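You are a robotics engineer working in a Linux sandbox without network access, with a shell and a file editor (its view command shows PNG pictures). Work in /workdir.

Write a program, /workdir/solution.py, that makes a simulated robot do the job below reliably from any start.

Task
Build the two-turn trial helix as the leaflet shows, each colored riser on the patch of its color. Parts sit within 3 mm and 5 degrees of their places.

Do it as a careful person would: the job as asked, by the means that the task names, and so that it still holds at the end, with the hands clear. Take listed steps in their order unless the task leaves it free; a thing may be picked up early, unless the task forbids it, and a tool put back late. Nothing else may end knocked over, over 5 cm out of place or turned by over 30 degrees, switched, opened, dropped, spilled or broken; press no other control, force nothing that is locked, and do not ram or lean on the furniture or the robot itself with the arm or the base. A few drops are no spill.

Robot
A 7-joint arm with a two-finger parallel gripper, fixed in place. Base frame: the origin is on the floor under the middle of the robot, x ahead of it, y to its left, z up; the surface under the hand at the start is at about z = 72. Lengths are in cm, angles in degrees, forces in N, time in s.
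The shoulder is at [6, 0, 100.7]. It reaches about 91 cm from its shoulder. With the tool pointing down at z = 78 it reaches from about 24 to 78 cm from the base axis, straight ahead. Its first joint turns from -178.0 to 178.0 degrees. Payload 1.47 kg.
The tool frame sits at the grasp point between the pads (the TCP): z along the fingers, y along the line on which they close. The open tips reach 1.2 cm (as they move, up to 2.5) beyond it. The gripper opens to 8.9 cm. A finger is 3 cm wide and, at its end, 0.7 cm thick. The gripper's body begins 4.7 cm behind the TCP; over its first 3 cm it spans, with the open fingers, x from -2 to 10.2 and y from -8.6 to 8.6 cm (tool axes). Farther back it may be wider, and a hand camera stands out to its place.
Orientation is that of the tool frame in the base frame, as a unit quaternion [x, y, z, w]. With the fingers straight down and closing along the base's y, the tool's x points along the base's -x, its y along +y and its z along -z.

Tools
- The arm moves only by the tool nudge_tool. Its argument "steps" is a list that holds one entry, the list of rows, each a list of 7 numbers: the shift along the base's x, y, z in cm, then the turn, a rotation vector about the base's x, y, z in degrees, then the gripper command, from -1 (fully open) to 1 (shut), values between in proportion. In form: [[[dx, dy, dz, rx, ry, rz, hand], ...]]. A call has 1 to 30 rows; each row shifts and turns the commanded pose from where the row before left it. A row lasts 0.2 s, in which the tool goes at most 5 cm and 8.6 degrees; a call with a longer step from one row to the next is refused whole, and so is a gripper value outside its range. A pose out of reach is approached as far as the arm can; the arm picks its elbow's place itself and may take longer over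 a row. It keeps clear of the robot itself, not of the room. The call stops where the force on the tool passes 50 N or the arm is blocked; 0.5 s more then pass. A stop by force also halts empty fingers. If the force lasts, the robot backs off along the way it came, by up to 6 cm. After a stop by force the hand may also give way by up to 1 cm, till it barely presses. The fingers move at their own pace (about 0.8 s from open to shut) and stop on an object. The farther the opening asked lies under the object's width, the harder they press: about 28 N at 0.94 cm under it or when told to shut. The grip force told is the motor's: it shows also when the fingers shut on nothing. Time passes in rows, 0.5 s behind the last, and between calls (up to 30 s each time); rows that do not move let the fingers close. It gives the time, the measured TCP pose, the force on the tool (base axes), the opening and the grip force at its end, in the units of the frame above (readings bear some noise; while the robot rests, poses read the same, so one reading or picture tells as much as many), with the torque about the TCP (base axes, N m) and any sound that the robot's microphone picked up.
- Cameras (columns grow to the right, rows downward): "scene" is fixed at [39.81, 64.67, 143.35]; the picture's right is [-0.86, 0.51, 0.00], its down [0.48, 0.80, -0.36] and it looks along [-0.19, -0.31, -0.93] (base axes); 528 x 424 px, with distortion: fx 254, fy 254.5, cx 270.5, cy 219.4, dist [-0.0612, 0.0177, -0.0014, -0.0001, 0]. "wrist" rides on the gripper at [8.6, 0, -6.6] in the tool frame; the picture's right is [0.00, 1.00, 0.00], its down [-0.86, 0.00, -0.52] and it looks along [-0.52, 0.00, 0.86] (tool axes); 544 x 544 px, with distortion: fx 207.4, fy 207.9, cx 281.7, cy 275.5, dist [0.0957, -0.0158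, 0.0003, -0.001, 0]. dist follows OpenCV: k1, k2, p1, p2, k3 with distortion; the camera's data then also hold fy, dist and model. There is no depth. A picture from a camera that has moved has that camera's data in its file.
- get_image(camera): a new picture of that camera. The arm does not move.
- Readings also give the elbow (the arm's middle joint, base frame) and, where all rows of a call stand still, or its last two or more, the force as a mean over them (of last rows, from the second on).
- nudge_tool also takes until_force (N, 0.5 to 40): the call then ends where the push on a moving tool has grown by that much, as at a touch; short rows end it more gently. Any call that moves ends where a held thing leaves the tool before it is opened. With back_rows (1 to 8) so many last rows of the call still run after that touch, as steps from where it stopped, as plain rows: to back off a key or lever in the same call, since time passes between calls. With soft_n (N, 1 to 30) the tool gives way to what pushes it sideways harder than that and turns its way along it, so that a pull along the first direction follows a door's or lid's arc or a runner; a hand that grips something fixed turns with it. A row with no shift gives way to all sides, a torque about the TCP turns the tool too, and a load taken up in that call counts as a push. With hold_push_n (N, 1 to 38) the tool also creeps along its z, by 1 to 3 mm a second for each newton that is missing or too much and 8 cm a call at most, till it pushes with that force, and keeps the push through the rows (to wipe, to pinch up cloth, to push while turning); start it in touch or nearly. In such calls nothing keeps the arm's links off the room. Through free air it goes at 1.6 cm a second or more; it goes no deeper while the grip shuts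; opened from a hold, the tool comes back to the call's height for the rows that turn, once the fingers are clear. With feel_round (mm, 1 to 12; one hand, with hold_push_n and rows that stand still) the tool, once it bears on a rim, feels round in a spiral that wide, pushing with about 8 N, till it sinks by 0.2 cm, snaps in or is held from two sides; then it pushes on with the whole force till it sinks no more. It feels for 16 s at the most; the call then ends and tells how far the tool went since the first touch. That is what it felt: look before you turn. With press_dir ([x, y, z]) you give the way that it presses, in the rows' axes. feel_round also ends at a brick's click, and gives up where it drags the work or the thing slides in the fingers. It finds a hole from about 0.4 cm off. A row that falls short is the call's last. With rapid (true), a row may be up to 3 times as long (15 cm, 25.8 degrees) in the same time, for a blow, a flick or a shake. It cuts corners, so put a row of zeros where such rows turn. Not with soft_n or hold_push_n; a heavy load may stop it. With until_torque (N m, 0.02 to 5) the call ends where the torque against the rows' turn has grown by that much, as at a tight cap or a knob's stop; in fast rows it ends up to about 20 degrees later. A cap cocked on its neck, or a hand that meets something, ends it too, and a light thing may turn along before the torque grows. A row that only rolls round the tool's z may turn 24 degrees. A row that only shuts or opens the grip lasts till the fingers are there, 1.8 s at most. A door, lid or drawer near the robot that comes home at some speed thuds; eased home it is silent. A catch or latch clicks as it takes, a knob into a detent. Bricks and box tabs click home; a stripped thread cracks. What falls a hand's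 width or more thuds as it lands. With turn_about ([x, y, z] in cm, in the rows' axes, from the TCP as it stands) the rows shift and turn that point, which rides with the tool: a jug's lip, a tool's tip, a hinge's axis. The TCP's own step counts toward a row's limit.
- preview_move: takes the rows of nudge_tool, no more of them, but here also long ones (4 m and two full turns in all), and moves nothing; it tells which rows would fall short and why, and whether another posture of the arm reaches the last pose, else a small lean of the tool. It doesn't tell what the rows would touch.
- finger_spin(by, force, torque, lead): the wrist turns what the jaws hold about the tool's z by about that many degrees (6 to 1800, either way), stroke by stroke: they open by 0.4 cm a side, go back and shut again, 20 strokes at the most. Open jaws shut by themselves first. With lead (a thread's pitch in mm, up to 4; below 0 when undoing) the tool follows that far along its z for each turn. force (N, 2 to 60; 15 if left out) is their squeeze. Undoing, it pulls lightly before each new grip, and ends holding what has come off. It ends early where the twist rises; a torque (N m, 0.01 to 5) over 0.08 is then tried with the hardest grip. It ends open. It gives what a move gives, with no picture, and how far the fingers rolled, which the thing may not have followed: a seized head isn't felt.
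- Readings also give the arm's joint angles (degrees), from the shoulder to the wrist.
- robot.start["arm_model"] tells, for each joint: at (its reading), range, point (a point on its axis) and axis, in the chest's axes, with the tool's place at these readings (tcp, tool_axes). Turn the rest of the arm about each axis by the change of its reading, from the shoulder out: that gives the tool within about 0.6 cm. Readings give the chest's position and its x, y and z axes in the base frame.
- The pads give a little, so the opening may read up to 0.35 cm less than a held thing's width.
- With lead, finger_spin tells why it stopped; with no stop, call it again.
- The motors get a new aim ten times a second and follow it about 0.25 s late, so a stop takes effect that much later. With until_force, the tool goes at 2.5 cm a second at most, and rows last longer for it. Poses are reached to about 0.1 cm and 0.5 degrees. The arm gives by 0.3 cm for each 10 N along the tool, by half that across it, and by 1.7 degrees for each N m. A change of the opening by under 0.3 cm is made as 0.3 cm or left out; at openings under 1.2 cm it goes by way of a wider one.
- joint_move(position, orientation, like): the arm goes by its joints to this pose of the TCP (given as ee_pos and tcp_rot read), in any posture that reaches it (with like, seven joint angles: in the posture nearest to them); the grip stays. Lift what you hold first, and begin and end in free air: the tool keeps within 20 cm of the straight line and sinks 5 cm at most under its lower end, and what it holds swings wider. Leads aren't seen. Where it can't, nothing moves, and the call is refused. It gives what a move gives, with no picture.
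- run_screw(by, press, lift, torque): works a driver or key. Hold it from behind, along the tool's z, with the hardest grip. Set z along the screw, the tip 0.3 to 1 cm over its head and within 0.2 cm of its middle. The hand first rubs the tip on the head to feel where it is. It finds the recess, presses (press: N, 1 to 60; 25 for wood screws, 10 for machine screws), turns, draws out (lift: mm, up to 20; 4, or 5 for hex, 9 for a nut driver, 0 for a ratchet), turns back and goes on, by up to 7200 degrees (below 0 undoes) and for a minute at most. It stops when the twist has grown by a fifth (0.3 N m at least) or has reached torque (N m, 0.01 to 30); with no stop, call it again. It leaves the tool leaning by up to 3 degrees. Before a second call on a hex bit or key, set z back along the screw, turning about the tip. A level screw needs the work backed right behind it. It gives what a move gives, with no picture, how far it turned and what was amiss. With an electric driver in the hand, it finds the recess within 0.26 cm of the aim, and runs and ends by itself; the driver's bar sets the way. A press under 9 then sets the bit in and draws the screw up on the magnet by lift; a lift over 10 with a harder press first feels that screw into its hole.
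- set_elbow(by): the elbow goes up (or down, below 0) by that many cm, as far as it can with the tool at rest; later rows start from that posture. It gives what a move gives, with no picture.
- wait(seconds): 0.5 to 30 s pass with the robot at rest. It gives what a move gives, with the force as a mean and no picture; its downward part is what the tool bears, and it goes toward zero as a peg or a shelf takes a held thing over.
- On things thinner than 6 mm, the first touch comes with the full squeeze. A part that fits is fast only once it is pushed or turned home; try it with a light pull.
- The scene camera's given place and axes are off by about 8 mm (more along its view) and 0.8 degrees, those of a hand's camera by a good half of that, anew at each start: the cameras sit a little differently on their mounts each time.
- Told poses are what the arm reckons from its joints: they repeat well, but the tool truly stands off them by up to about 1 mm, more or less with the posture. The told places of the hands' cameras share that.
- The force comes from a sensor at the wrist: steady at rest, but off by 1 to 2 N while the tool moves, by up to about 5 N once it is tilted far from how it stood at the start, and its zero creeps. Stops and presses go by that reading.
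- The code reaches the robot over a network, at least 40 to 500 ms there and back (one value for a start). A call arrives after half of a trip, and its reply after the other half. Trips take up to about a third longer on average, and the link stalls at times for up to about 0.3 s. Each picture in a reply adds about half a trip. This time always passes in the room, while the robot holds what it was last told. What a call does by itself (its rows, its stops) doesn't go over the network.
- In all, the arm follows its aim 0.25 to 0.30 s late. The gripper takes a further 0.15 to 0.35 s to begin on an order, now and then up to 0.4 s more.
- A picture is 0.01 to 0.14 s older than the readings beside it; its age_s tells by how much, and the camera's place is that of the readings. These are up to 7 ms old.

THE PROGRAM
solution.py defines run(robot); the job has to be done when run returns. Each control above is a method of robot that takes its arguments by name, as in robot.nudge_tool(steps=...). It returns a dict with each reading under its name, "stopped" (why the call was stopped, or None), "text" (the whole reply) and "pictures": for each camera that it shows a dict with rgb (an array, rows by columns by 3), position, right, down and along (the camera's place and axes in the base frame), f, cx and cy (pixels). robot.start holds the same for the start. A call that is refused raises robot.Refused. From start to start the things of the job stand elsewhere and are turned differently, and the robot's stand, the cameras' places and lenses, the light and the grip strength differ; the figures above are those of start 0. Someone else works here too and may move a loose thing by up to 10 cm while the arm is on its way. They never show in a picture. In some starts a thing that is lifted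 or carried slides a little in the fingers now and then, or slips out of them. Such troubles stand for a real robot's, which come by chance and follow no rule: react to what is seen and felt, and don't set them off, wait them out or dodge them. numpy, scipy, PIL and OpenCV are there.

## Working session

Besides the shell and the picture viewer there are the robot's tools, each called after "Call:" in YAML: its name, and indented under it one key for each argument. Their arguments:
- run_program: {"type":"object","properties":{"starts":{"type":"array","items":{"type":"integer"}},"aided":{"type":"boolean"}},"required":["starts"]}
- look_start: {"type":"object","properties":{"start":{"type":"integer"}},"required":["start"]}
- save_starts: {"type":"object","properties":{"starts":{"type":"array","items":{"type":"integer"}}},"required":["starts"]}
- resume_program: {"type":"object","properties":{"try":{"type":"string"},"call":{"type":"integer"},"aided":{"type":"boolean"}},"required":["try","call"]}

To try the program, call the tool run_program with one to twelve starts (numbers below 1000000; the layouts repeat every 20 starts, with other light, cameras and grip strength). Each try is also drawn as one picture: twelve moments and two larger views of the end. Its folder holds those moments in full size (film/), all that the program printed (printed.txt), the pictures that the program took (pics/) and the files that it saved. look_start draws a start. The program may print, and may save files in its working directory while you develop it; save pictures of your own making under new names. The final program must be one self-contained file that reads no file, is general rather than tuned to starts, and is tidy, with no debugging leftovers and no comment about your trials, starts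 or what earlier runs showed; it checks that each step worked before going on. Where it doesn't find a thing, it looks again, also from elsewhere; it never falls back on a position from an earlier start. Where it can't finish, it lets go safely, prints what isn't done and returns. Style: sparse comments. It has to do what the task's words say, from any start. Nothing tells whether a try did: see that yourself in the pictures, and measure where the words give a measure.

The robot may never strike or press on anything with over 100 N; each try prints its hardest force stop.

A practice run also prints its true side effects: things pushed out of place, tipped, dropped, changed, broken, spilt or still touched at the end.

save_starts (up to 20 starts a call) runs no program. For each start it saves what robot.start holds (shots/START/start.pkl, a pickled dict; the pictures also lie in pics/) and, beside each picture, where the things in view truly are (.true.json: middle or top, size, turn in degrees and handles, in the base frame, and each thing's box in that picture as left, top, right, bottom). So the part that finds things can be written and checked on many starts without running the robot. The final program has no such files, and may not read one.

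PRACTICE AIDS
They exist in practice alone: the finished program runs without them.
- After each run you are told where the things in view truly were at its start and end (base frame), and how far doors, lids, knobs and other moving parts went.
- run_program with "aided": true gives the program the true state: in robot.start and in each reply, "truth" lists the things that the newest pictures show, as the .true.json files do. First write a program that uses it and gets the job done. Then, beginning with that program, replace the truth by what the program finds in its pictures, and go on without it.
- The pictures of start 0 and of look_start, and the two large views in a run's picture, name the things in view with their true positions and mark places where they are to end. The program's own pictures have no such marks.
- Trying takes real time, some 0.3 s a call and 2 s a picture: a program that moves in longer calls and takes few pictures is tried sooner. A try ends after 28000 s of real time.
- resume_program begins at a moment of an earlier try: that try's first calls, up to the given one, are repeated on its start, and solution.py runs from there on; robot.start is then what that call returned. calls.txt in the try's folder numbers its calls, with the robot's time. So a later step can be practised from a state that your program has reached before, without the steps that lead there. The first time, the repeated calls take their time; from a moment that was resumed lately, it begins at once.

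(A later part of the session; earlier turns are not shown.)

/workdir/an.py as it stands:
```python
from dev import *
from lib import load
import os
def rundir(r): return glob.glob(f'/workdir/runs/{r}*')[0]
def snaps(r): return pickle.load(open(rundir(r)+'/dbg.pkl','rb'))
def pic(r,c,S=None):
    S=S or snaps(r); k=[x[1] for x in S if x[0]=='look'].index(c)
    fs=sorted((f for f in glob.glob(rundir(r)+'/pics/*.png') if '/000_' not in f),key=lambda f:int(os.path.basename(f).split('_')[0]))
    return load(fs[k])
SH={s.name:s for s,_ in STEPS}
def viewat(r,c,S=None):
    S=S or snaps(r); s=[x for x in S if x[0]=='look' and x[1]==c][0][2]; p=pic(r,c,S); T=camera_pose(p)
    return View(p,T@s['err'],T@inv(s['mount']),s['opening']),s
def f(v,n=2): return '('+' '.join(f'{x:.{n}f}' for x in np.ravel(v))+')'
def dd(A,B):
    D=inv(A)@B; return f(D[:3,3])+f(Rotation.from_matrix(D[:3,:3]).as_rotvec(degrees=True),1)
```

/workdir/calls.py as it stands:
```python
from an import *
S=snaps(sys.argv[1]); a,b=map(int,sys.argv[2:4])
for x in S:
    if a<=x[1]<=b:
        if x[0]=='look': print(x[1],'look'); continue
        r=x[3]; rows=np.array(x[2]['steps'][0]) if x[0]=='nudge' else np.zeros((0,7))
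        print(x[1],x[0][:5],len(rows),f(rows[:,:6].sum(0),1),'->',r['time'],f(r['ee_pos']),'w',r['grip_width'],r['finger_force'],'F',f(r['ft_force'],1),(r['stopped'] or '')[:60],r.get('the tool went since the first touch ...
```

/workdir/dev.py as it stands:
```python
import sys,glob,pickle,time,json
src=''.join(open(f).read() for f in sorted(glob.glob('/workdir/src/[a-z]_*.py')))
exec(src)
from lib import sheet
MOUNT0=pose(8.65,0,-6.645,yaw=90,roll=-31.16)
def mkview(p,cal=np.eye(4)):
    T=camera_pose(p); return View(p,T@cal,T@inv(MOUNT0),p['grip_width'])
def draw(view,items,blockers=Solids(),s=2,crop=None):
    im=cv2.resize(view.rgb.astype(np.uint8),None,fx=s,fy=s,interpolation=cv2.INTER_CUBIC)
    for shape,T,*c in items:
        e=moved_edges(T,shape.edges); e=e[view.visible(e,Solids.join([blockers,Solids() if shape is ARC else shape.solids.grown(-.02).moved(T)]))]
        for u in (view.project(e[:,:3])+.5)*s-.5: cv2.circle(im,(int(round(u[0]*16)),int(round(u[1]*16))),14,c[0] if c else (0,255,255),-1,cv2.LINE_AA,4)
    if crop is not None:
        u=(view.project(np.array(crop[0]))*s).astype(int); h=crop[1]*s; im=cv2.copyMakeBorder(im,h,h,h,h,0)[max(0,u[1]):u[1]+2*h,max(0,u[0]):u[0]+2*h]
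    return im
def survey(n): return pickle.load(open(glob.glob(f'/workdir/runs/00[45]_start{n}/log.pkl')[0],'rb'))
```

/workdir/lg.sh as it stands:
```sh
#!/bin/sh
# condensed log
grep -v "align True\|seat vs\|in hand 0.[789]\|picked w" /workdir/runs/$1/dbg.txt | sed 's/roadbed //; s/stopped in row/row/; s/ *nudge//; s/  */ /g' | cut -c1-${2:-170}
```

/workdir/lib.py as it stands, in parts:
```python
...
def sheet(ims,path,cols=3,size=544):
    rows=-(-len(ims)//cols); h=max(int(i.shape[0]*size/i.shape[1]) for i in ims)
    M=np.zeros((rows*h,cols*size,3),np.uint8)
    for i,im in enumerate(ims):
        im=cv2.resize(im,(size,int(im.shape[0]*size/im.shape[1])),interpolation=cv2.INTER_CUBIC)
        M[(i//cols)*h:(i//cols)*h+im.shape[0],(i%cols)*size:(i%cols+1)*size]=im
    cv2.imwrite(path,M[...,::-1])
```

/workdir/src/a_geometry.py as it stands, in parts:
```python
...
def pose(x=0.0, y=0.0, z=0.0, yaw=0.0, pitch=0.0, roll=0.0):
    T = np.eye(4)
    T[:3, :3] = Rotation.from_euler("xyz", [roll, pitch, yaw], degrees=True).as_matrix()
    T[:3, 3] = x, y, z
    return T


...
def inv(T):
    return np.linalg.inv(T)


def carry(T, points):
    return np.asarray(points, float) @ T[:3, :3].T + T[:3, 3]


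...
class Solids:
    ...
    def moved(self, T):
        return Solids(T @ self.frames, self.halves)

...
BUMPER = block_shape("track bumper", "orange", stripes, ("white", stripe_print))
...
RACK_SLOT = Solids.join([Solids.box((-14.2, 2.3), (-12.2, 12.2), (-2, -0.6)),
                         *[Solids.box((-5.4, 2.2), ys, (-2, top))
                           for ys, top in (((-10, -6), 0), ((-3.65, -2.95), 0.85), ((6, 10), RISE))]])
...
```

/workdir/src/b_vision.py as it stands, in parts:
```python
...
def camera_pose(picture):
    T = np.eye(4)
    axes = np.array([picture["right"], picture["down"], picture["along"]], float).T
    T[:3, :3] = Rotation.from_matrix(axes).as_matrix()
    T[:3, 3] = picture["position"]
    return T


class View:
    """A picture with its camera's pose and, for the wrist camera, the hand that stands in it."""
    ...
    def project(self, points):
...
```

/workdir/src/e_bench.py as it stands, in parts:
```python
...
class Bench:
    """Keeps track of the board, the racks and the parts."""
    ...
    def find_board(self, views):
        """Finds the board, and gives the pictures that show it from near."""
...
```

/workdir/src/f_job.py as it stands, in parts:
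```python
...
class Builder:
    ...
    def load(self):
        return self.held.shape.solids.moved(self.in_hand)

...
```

```bash
cd /workdir && export OMP_NUM_THREADS=1 OPENBLAS_NUM_THREADS=1; python3 - <<'E'
from an import *
r='016_start39'; S=snaps(r); ims=[]
for c in (544,553,555,560):
    v,s=viewat(r,c,S); n,at,_,h=[p for p in s['parts'] if p[0]=='track bumper'][0]
    nxt=[x for x in S if x[0]=='look' and x[1]>c][0][2]
    T=v.tool@nxt['in_hand'] if h else at
    ims+=[draw(v,[],s=4,crop=(carry(T,(0,0,.8)),50)),draw(v,[(BUMPER,T)],s=4,crop=(carry(T,(0,0,.8)),50))]
sheet(ims[::2]+ims[1::2],'v/sv.png',4,400)
E
python3 calls.py 016_start39 596 625 | cut -c1-170; python3 calls.py 016_start40 231 240 | cut -c1-170
```

```text
596 nudge 2 (0.0 0.0 0.0 0.0 0.0 0.0) -> 1042.3 (19.20 43.96 75.50) w 3.81 28.5 F (-0.4 1.0 0.2)   []
597 nudge 2 (0.0 0.0 2.5 0.0 0.0 0.0) -> 1043.5 (19.19 43.95 77.94) w 3.81 27.9 F (-0.5 1.0 -0.5)   []
598 nudge 5 (0.0 0.0 11.5 0.0 0.0 0.0) -> 1045.5 (19.24 43.92 89.53) w 3.81 28.1 F (-0.2 0.8 -0.6)   []
599 nudge 30 (4.3 -7.0 0.5 -0.8 0.6 -178.6) -> 1052.2 (23.47 37.03 89.89) w 3.81 28.1 F (1.0 -0.5 0.8)   []
600 nudge 12 (1.1 -1.7 0.5 0.3 0.2 -44.2) -> 1055.3 (24.55 35.26 90.43) w 3.81 27.8 F (1.0 -0.4 1.5)   []
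601 look
602 nudge 6 (-0.0 -0.6 -2.1 12.6 -0.7 -0.0) -> 1057.9 (24.48 34.61 88.28) w 3.81 27.9 F (1.7 -0.9 2.4)   []
603 look
604 nudge 2 (0.0 0.0 -0.1 -0.2 0.1 -0.0) -> 1059.7 (24.47 34.64 88.22) w 3.81 27.7 F (1.6 -0.9 2.2)   []
605 nudge 20 (0.0 0.0 -1.9 0.0 0.0 0.0) -> 1062.0 (24.56 34.70 87.74) w 3.81 28.1 F (1.6 -1.1 3.0) stopped in row 8: the force on the tool changed by as much a  []
606 nudge 15 (-0.1 -0.1 -1.5 -0.2 0.2 -0.0) -> 1063.7 (24.57 34.70 87.73) w 3.81 28.1 F (1.6 -1.3 3.0) stopped in row 5: the force on the tool changed by as much a  []
607 nudge 3 (0.0 0.0 0.0 0.0 0.0 0.0) -> 1081.0 (25.56 34.53 87.65) w 3.81 27.5 F (0.7 -2.3 8.3)  [0.99, -0.24, -0.07] []
608 look
609 nudge 2 (0.0 0.0 0.9 0.0 0.0 0.0) -> 1082.6 (25.54 34.52 88.34) w 3.81 27.7 F (1.4 -0.7 2.0)   []
610 look
611 nudge 5 (-1.0 -0.6 -0.2 10.1 -0.8 -0.7) -> 1084.9 (24.58 33.94 88.18) w 3.81 27.5 F (2.0 -1.0 2.5)   []
612 look
613 nudge 2 (0.1 0.1 -0.2 0.3 0.0 -0.3) -> 1086.7 (24.69 34.02 87.92) w 3.81 28.0 F (2.0 -1.1 2.6)   []
614 nudge 20 (0.0 0.0 -1.9 0.0 0.0 0.0) -> 1089.4 (24.69 33.99 87.35) w 3.81 27.3 F (2.2 -1.6 3.2) stopped in row 10: the force on the tool changed by as much   []
615 nudge 13 (-0.1 0.0 -1.3 -0.2 0.1 -0.3) -> 1091.0 (24.68 34.02 87.35) w 3.81 28.0 F (2.0 -1.8 3.7) stopped in row 4: the force on the tool changed by as much a  []
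616 nudge 3 (0.0 0.0 0.0 0.0 0.0 0.0) -> 1108.3 (24.57 34.16 87.25) w 3.81 28.1 F (4.4 -4.4 9.9)  [-0.1, 0.08, -0.09] []
617 look
618 nudge 2 (0.0 0.0 1.1 0.0 0.0 0.0) -> 1110.0 (24.28 34.22 87.86) w 3.81 28.2 F (2.3 -1.2 2.4)   []
619 look
620 nudge 4 (0.1 -0.1 0.2 -0.7 0.1 -4.4) -> 1112.1 (24.41 34.16 88.16) w 3.81 28.0 F (2.0 -0.9 2.6)   []
621 look
622 nudge 2 (-0.0 -0.0 -0.2 0.2 -0.2 0.2) -> 1113.8 (24.43 34.15 87.92) w 3.81 27.8 F (1.9 -0.8 2.6)   []
623 nudge 20 (0.0 0.0 -1.9 0.0 0.0 0.0) -> 1116.7 (24.45 34.14 87.39) w 3.81 27.8 F (2.0 -1.2 2.9) stopped in row 11: the force on the tool changed by as much   []
624 nudge 14 (-0.1 -0.0 -1.3 -0.4 -0.1 -0.3) -> 1118.3 (24.45 34.13 87.38) w 3.81 27.7 F (1.8 -1.5 3.5) stopped in row 4: the force on the tool changed by as much a  []
625 nudge 3 (0.0 0.0 0.0 0.0 0.0 0.0) -> 1135.6 (24.42 34.21 87.26) w 3.81 27.9 F (5.0 -4.6 11.3)  [-0.04, -0.02, -0.12] []
231 nudge 4 (0.0 0.0 6.0 0.0 0.0 0.0) -> 423.1 (51.44 39.19 85.42) w 5.2 0.1 F (0.0 -0.4 0.1)   []
232 nudge 2 (0.0 0.0 0.0 0.0 0.0 0.0) -> 425.0 (51.44 39.19 85.40) w 8.88 0.1 F (0.2 -0.2 0.3)   []
233 look
234 nudge 11 (-26.0 7.8 0.0 -8.0 -7.9 7.4) -> 430.7 (25.36 46.97 85.46) w 8.88 0.0 F (0.1 -0.3 0.4)   []
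235 nudge 11 (-26.0 7.8 0.0 -6.9 -8.9 7.4) -> 433.9 (0.53 54.49 85.51) w 8.88 0.2 F (0.0 -0.5 0.3) stopped in row 11: the arm was blocked (hand on something ou  []
236 nudge 3 (0.1 0.1 4.0 0.0 0.0 0.0) -> 435.3 (0.66 54.28 87.28) w 8.88 0.0 F (-0.7 1.0 0.9) stopped in row 3: the force on the tool passed its limit at   []
237 joint 0 (0.0 0.0 0.0 0.0 0.0 0.0) -> 438.9 (0.71 54.35 87.17) w 8.88 0.0 F (-0.3 -0.4 0.3) the arm was blocked (hand on something outside); the command  []
238 nudge 30 (6.4 -4.1 0.1 -9.5 9.3 171.0) -> 445.7 (7.06 50.24 87.29) w 8.88 0.0 F (0.0 -0.4 0.0)   []
239 nudge 5 (0.4 -0.2 0.0 -0.8 -0.8 10.0) -> 447.6 (7.43 50.03 87.30) w 8.88 0.1 F (0.0 -0.3 0.1)   []
240 nudge 3 (0.0 0.0 3.3 0.0 0.0 0.0) -> 449.0 (7.45 50.03 90.58) w 8.88 0.1 F (0.2 -0.4 0.2)   []
```

View /workdir/v/sv.png

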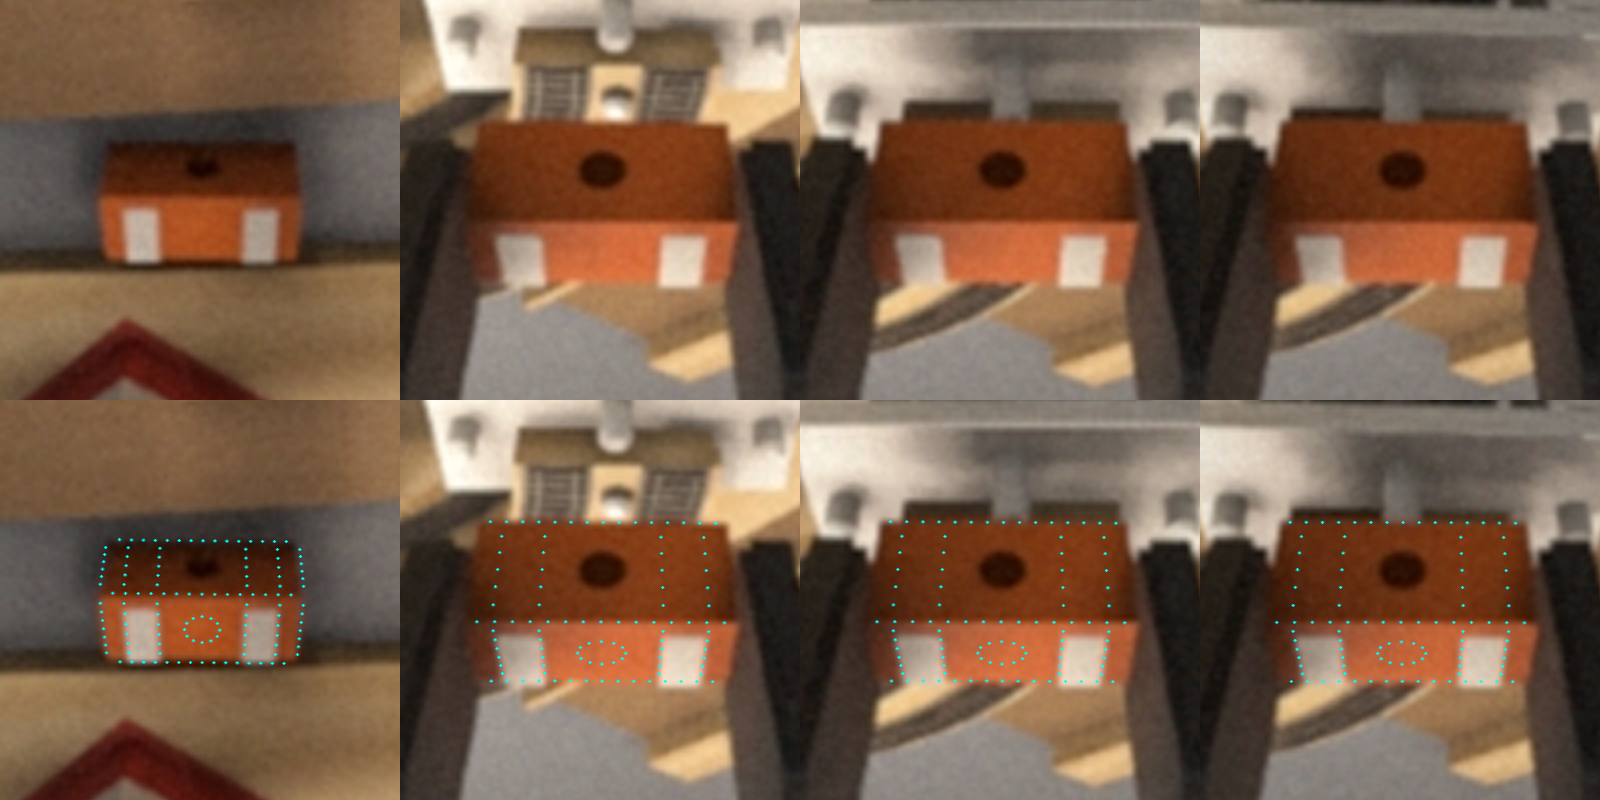

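```bash
cd /workdir && export OMP_NUM_THREADS=1 OPENBLAS_NUM_THREADS=1; python3 calls.py 016_start39 627 640 | cut -c1-200; python3 - <<'E'
from an import *
S=snaps('016_start39')
for x in S:
    if x[0]!='look' and 629<=x[1]<=632: print(x[1],f(x[3]['joint angles'],0),[l for l in x[3]['text'].split('\n') if 'reach' in l or 'short' in l])
S=snaps('016_start40'); s=[x for x in S if x[0]=='look' and x[1]==233][0][2]
b=Bench(None); b.table,b.slots=s['table'],s['slots']; C=inv(b.centre)
for x in S:
    if x[0]!='look' and 234<=x[1]<=237:
        T=pose(*x[3]['ee_pos']); T[:3,:3]=Rotation.from_quat(x[3]['tcp_rot']).as_matrix(); T=C@T
        print(x[1],f(x[3]['joint angles'],0),'tcp',f(T[:3,3],1),'x',f(T[:3,0]),'z',f(T[:3,2]),'elbow',f(carry(C,x[3]['elbow']),0))
E
ls runs/016_start40/film | head -20
```

```text
627 nudge 2 (0.0 0.0 1.1 0.0 0.0 0.0) -> 1137.2 (24.11 34.19 87.88) w 3.81 28.0 F (2.0 -0.9 2.2)   []
628 nudge 3 (-0.0 -0.0 4.0 0.0 0.0 0.0) -> 1138.6 (24.11 34.12 91.88) w 3.81 27.8 F (2.2 -1.4 2.3)   []
629 nudge 4 (0.0 0.0 8.0 0.0 0.0 0.0) -> 1140.4 (24.06 34.15 99.86) w 3.81 28.0 F (1.9 -1.2 2.2)   []
630 joint 0 (0.0 0.0 0.0 0.0 0.0 0.0) -> 1141.7 (24.08 34.15 99.85) w 3.81 27.5 F (1.9 -1.1 2.3)   []
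631 nudge 23 (-2.4 4.9 -9.8 -5.9 -8.9 109.8) -> 1147.0 (21.60 39.07 90.04) w 3.81 27.9 F (0.5 -0.4 -1.1)   []
632 nudge 4 (0.0 0.0 8.0 0.0 0.0 0.0) -> 1148.6 (21.63 39.10 98.13) w 3.81 28.0 F (0.7 0.0 -0.8)   []
633 nudge 23 (-2.4 4.9 -7.9 10.4 -2.6 109.7) -> 1150.7 (21.54 39.31 90.08) w 3.81 27.6 F (0.5 -0.1 -1.2)   []
634 nudge 3 (0.0 -0.0 4.0 0.0 0.0 0.0) -> 1152.1 (21.51 39.30 94.08) w 3.81 28.0 F (0.6 0.0 -1.4)   []
635 nudge 4 (0.0 0.0 8.0 0.0 0.0 0.0) -> 1153.8 (21.75 39.28 100.97) w 3.81 27.8 F (0.7 -0.1 -1.2)   []
636 nudge 22 (-2.5 4.6 -9.4 9.6 -1.6 104.8) -> 1155.7 (21.93 39.37 94.07) w 3.81 27.9 F (0.7 -0.1 -1.1)   []
637 nudge 3 (0.0 -0.0 4.0 0.0 0.0 0.0) -> 1157.0 (21.89 39.30 98.09) w 3.81 28.0 F (0.6 -0.1 -1.3)   []
638 nudge 4 (0.0 0.0 8.0 0.0 0.0 0.0) -> 1158.1 (22.07 39.19 101.28) w 3.81 28.0 F (0.9 -0.4 -1.2)   []
639 nudge 3 (3.8 4.1 -3.2 -0.4 0.0 0.3) -> 1159.2 (22.32 39.41 100.86) w 3.81 27.9 F (0.5 0.0 -1.0)   []
640 nudge 3 (0.0 -0.1 4.0 0.0 0.0 0.0) -> 1160.4 (22.44 39.29 103.23) w 3.81 27.2 F (0.5 0.0 -1.2)   []
629 (62 -41 -7 162 51 28 103) []
630 (77 -44 -22 164 31 21 117) []
631 (176 -44 -104 108 -15 83 59) []
632 (173 -39 -98 101 -10 93 60) []
234 (61 17 9 114 -12 53 116) tcp (-6.1 24.0 13.4) x (0.08 -0.99 0.13) z (-0.01 -0.13 -0.99) elbow (-41 11 55)
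235 (88 33 17 91 -22 73 144) tcp (-17.4 47.3 13.4) x (0.19 -0.93 0.31) z (0.04 -0.31 -0.95) elbow (-39 21 51)
236 (88 32 17 89 -22 76 143) tcp (-17.5 47.1 15.2) x (0.18 -0.93 0.32) z (0.04 -0.32 -0.95) elbow (-40 20 51)
237 (88 32 16 90 -21 76 143) tcp (-17.4 47.1 15.1) x (0.18 -0.93 0.32) z (0.03 -0.32 -0.95) elbow (-40 20 51)
00_0s.png
01_44s.png
02_80s.png
03_128s.png
04_179s.png
05_255s.png
06_332s.png
07_464s.png
08_636s.png
09_789s.png
10_928s.png
11_1047s.png
```

View /workdir/runs/016_start40/film.png

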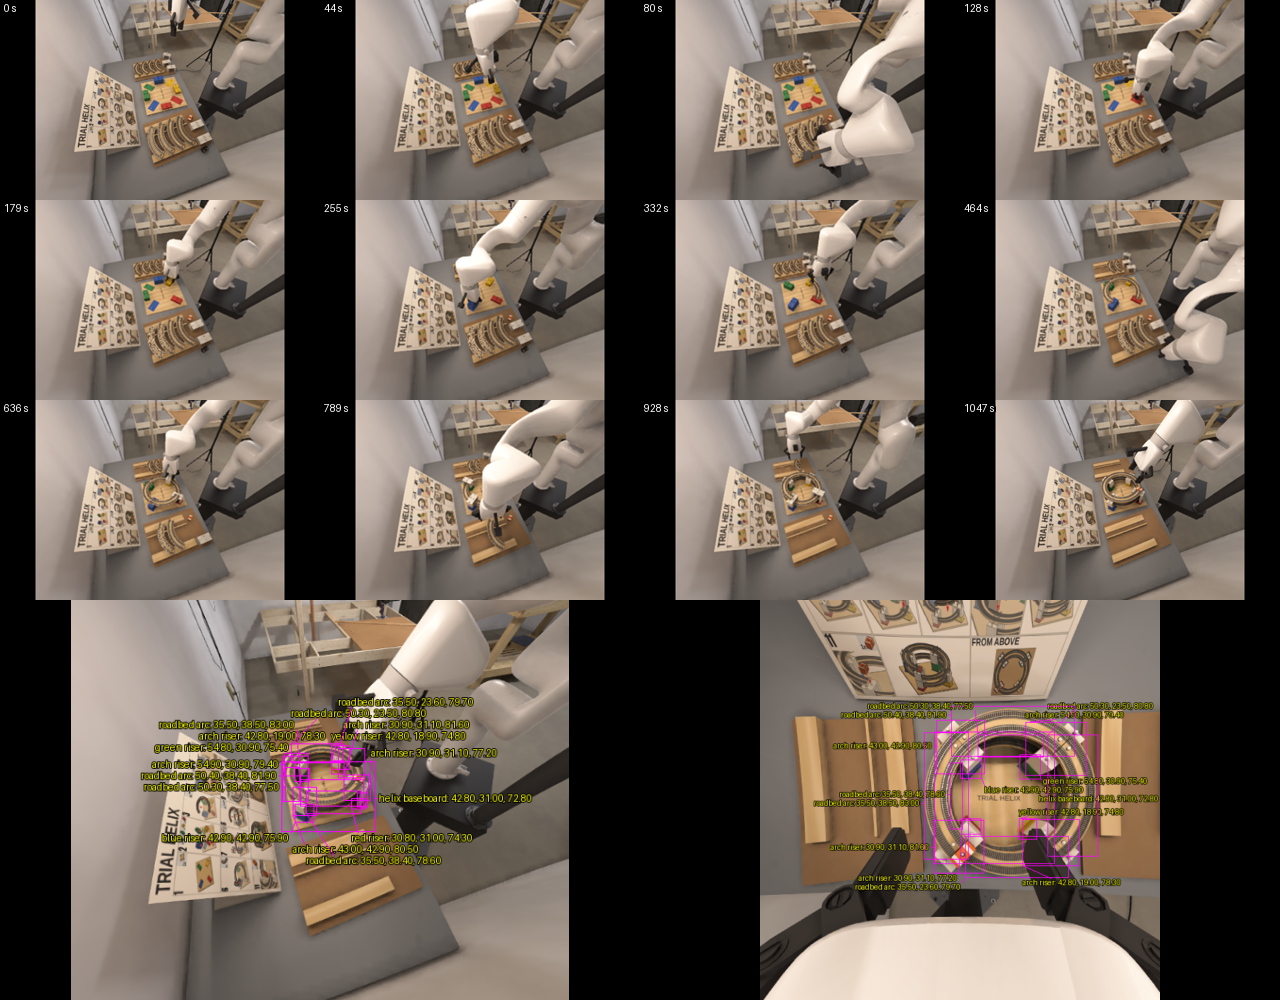

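```bash
cd /workdir && export OMP_NUM_THREADS=1 OPENBLAS_NUM_THREADS=1; python3 - <<'E'
from an import *
ims=[]
for r in sorted(glob.glob('runs/01[56]_start*'),key=lambda r:int(r.split('start')[1])%20):
    n=int(r.split('start')[1])
    if n in (25,31): continue
    S=snaps(r[5:]); s=[x for x in S if x[0]=='look' and x[2]['parts']][0][2]
    b=Bench(None); b.table,b.slots=s['table'],s['slots']; C=b.centre
    p=load(glob.glob(r+'/pics/000_scene.png')[0]) if glob.glob(r+'/pics/000_scene.png') else pickle.load(open(f'shots/{n%20}/start.pkl','rb'))['pictures']['scene']
    v=View(p,camera_pose(p)); im=v.rgb.astype(np.uint8).copy()
    for y,c in ((50,(0,255,0)),(60,(255,0,0)),(-50,(0,255,0)),(-60,(255,0,0))):
        cv2.polylines(im,[v.project(carry(C,[(x,y,0) for x in np.linspace(-25,35,20)])).astype(np.int32)],False,c,1)
    cv2.putText(im,str(n%20),(5,40),0,1.3,(255,255,0),3); ims.append(im)
sheet(ims,'v/sv.png',5,380)
E
```

```text
(no output)
```

View /workdir/v/sv.png

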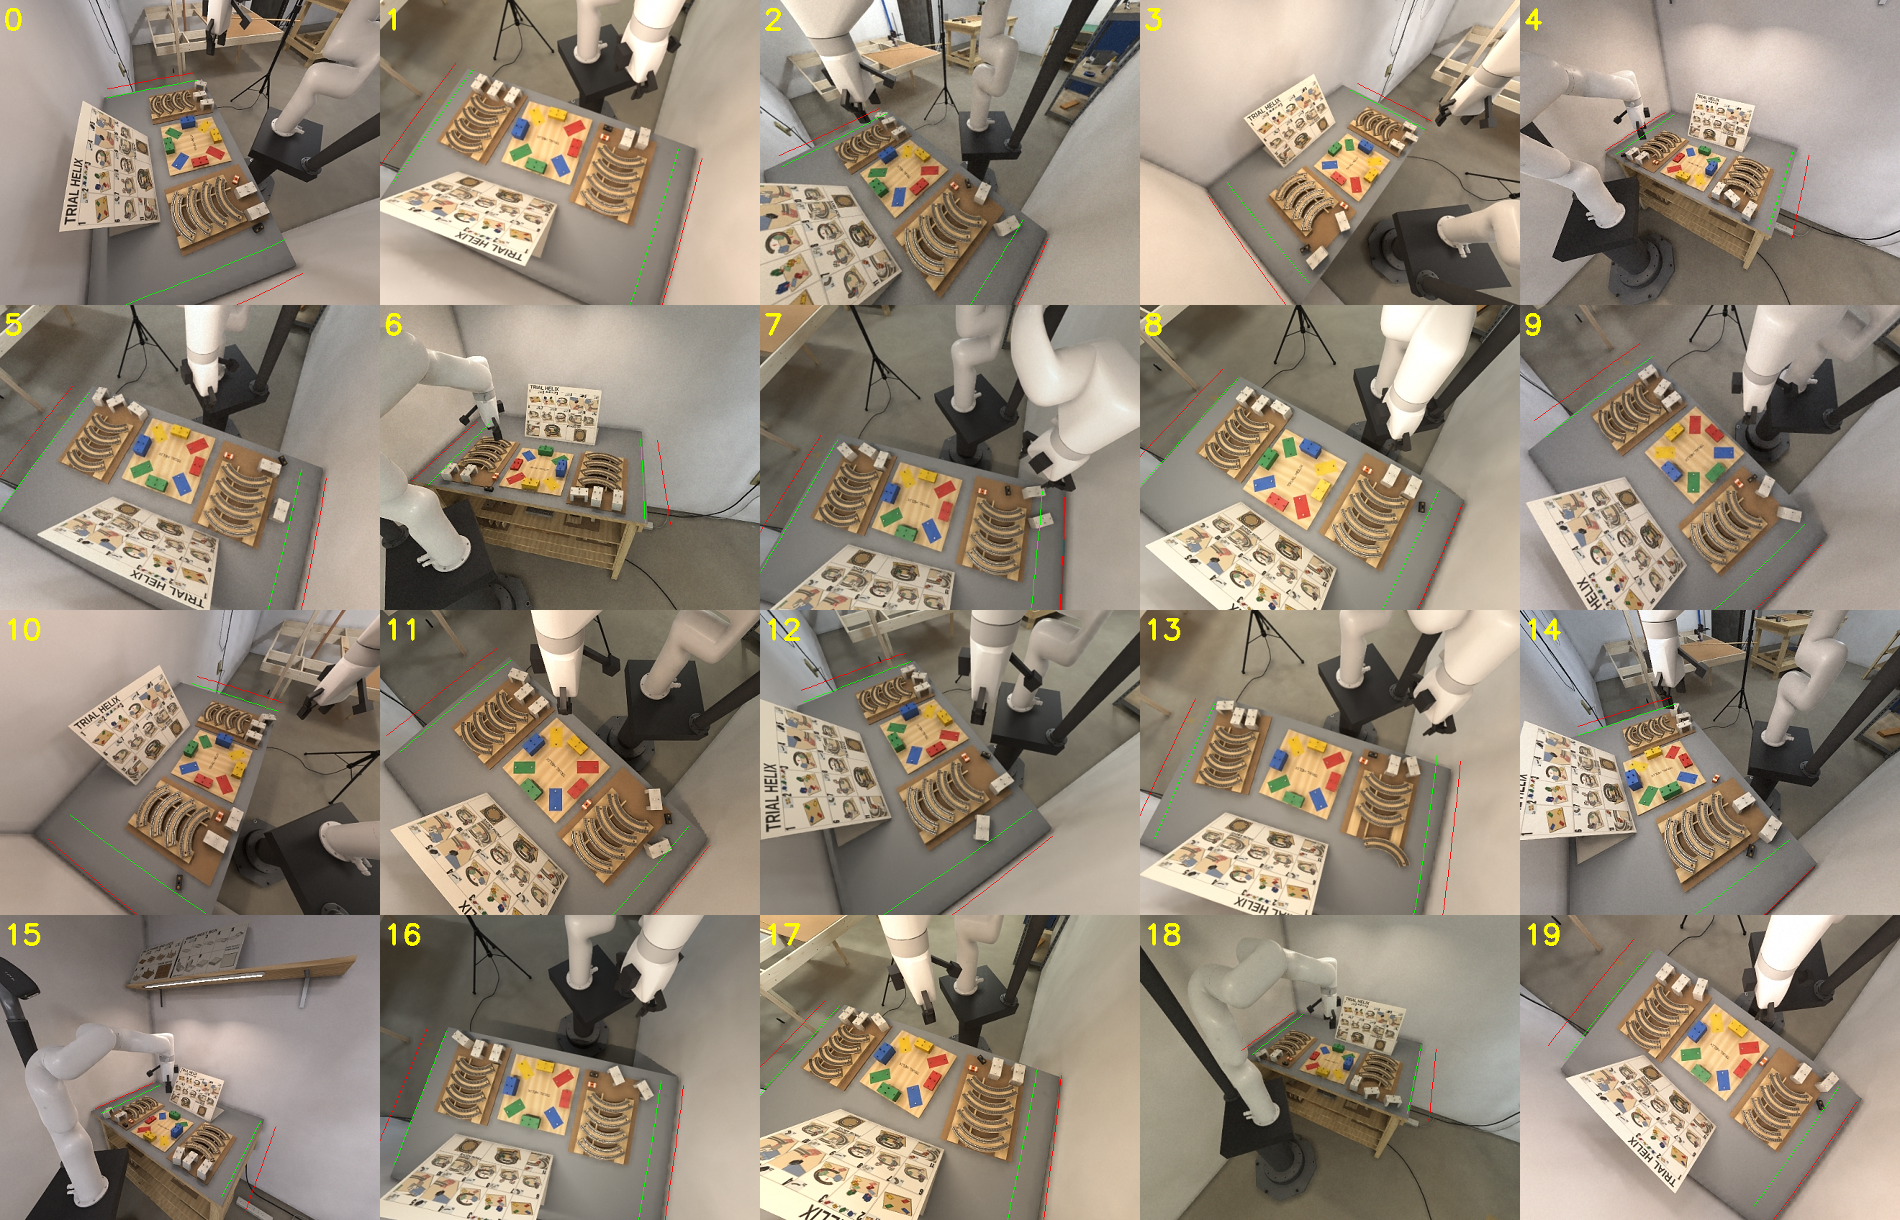

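```bash
cd /workdir
./lg.sh 016_start33 150 | grep -B3 -A1 '!!!' | cut -c1-135 | head -24; ./lg.sh 016_start33 150 | grep -A5 '!!!' | tail -4; ./lg.sh 016_start42 150 | grep -B2 -A8 -m1 '!!!' | cut -c1-135
```

```text
[406 625s] inspect 0.84 (0.02 -0.01 0.03)(0.1 0.0 -0.0) lean 12.9 at (15.1 39.4 1.2)
[406 625s] hold roadbe 5.6 (-0.6 -2.4 -0.2) leans 13 21 w 4.1 
[411 633s] 10 F (0.0 -0.2 0.9) w 5.21 z 76.88 row 7: touch 
[411 633s] !!! pick the fingers met something at the arc
[412 634s] === step 13 arc
[422 653s] inspect 0.86 (0.03 0.01 0.08)(-0.5 -1.9 0.2) lean 14.7 at (15.0 39.4 1.3)
[422 653s] hold roadbe 6.0 (-0.6 -2.4 -0.2) leans 13 21 w 4.1 
[427 661s] 10 F (-0.2 -0.1 1.2) w 5.21 z 76.83 row 8: touch 
[427 661s] !!! pick the fingers met something at the arc
[428 662s] === step 13 arc
--
[548 848s] inspect 0.87 (0.05 0.01 0.05)(0.2 0.1 -0.0) lean 14.6 at (15.0 39.4 1.3)
[548 848s] hold roadbe 8.4 (-0.9 -3.6 -0.2) leans 20 28 w 4.1 
[553 857s] 11 F (0.1 0.1 1.1) w 5.25 z 76.94 row 8: touch 
[553 857s] !!! pick the fingers met something at the arc
[554 858s] === step 17 arc
[565 876s] inspect 0.82 (-0.05 -0.01 0.02)(-0.0 0.0 -0.0) lean 14.6 at (15.1 39.4 1.4)
[565 876s] hold roadbe 9.2 (-0.9 -3.6 -0.2) leans 20 28 w 4.1 
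[570 885s] 11 F (-0.1 0.0 0.9) w 5.25 z 76.9 row 8: touch 
[570 885s] !!! pick the fingers met something at the arc
[571 886s] === step 17 arc
[582 906s] inspect 0.82 (0.05 -0.01 0.02)(0.0 0.0 -0.2) lean 14.6 at (15.0 39.4 1.4)
[582 906s] hold roadbe 10.0 (-1.6 -5.4 -0.0) leans 17 28 w 4.1 
[599 935s] 20 F (0.2 0.2 1.1) w 4.09 z 84.44 row 20: touch 
[600 935s] inserted (0.06 -0.03 0.13)(0.7 -0.5 -0.6)
[246 418s] inspect 0.86 (0.01 -0.01 0.03)(0.0 -0.2 0.8) lean 0.7 at (-14.8 25.9 0.6)
[246 418s] hold feeder 1.5 (-0.0 -1.3 0.5) leans 1 0 w 3.8 
[251 429s] !!! pick the fingers missed the feeder terminal
[252 430s] === step 7 feeder terminal
[260 444s] !!! inspect the feeder terminal is no longer in its place
[261 447s] search (-14.8 25.8 2.2)
[290 485s] RECOGNISE feeder terminal 0.83/562 (-7.4 31.1 1.5) up (0.01 -0.01 1.00)
[290 485s] === step 7 feeder terminal
[300 526s] inspect 0.80 (0.01 -0.01 0.00)(0.3 -0.4 0.1) lean 0.9 at (-7.4 31.1 0.6)
[300 526s] hold feeder 1.6 (0.0 1.3 0.5) leans 1 0 w 3.8 
[315 551s] 20 F (0.2 -0.8 0.9) w 3.81 z 78.51 row 10: touch 
```

```bash
cd /workdir && export OMP_NUM_THREADS=1 OPENBLAS_NUM_THREADS=1; python3 - <<'E'
from an import *
r='016_start33'; S=snaps(r); ims=[]
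for c in [x[1] for x in S if x[0]=='look' and 398<x[1]<=406]:
    v,s=viewat(r,c,S); im=draw(v,[],s=2)
    print([f(carry(inv(s['table']),T[:3,3]),1) for T in s['slots']])
    for T in s['slots']:
        so=RACK_SLOT.moved(T)
        for F,h in list(zip(so.frames,so.halves))[1:]:
            u=v.project(carry(F,np.array([(1,1,1),(1,-1,1),(-1,-1,1),(-1,1,1)])*h))*2
            if np.abs(u).max()<2000: cv2.polylines(im,[u.astype(np.int32)],True,(0,255,255),1)
    ims.append(im)
sheet(ims,'v/sv.png',2,750)
E
```

```text
['(10.8 -31.9 1.2)', '(4.8 -32.9 1.2)', '(16.8 -30.9 1.2)', '(1.6 32.3 1.2)', '(7.7 32.6 1.2)', '(-1.3 -34.0 1.2)', '(-4.5 31.9 1.2)']
['(10.8 -31.9 1.2)', '(4.8 -32.9 1.2)', '(16.8 -30.9 1.2)', '(1.6 32.3 1.2)', '(7.7 32.6 1.2)', '(-1.3 -34.0 1.2)', '(-4.5 31.9 1.2)']
```

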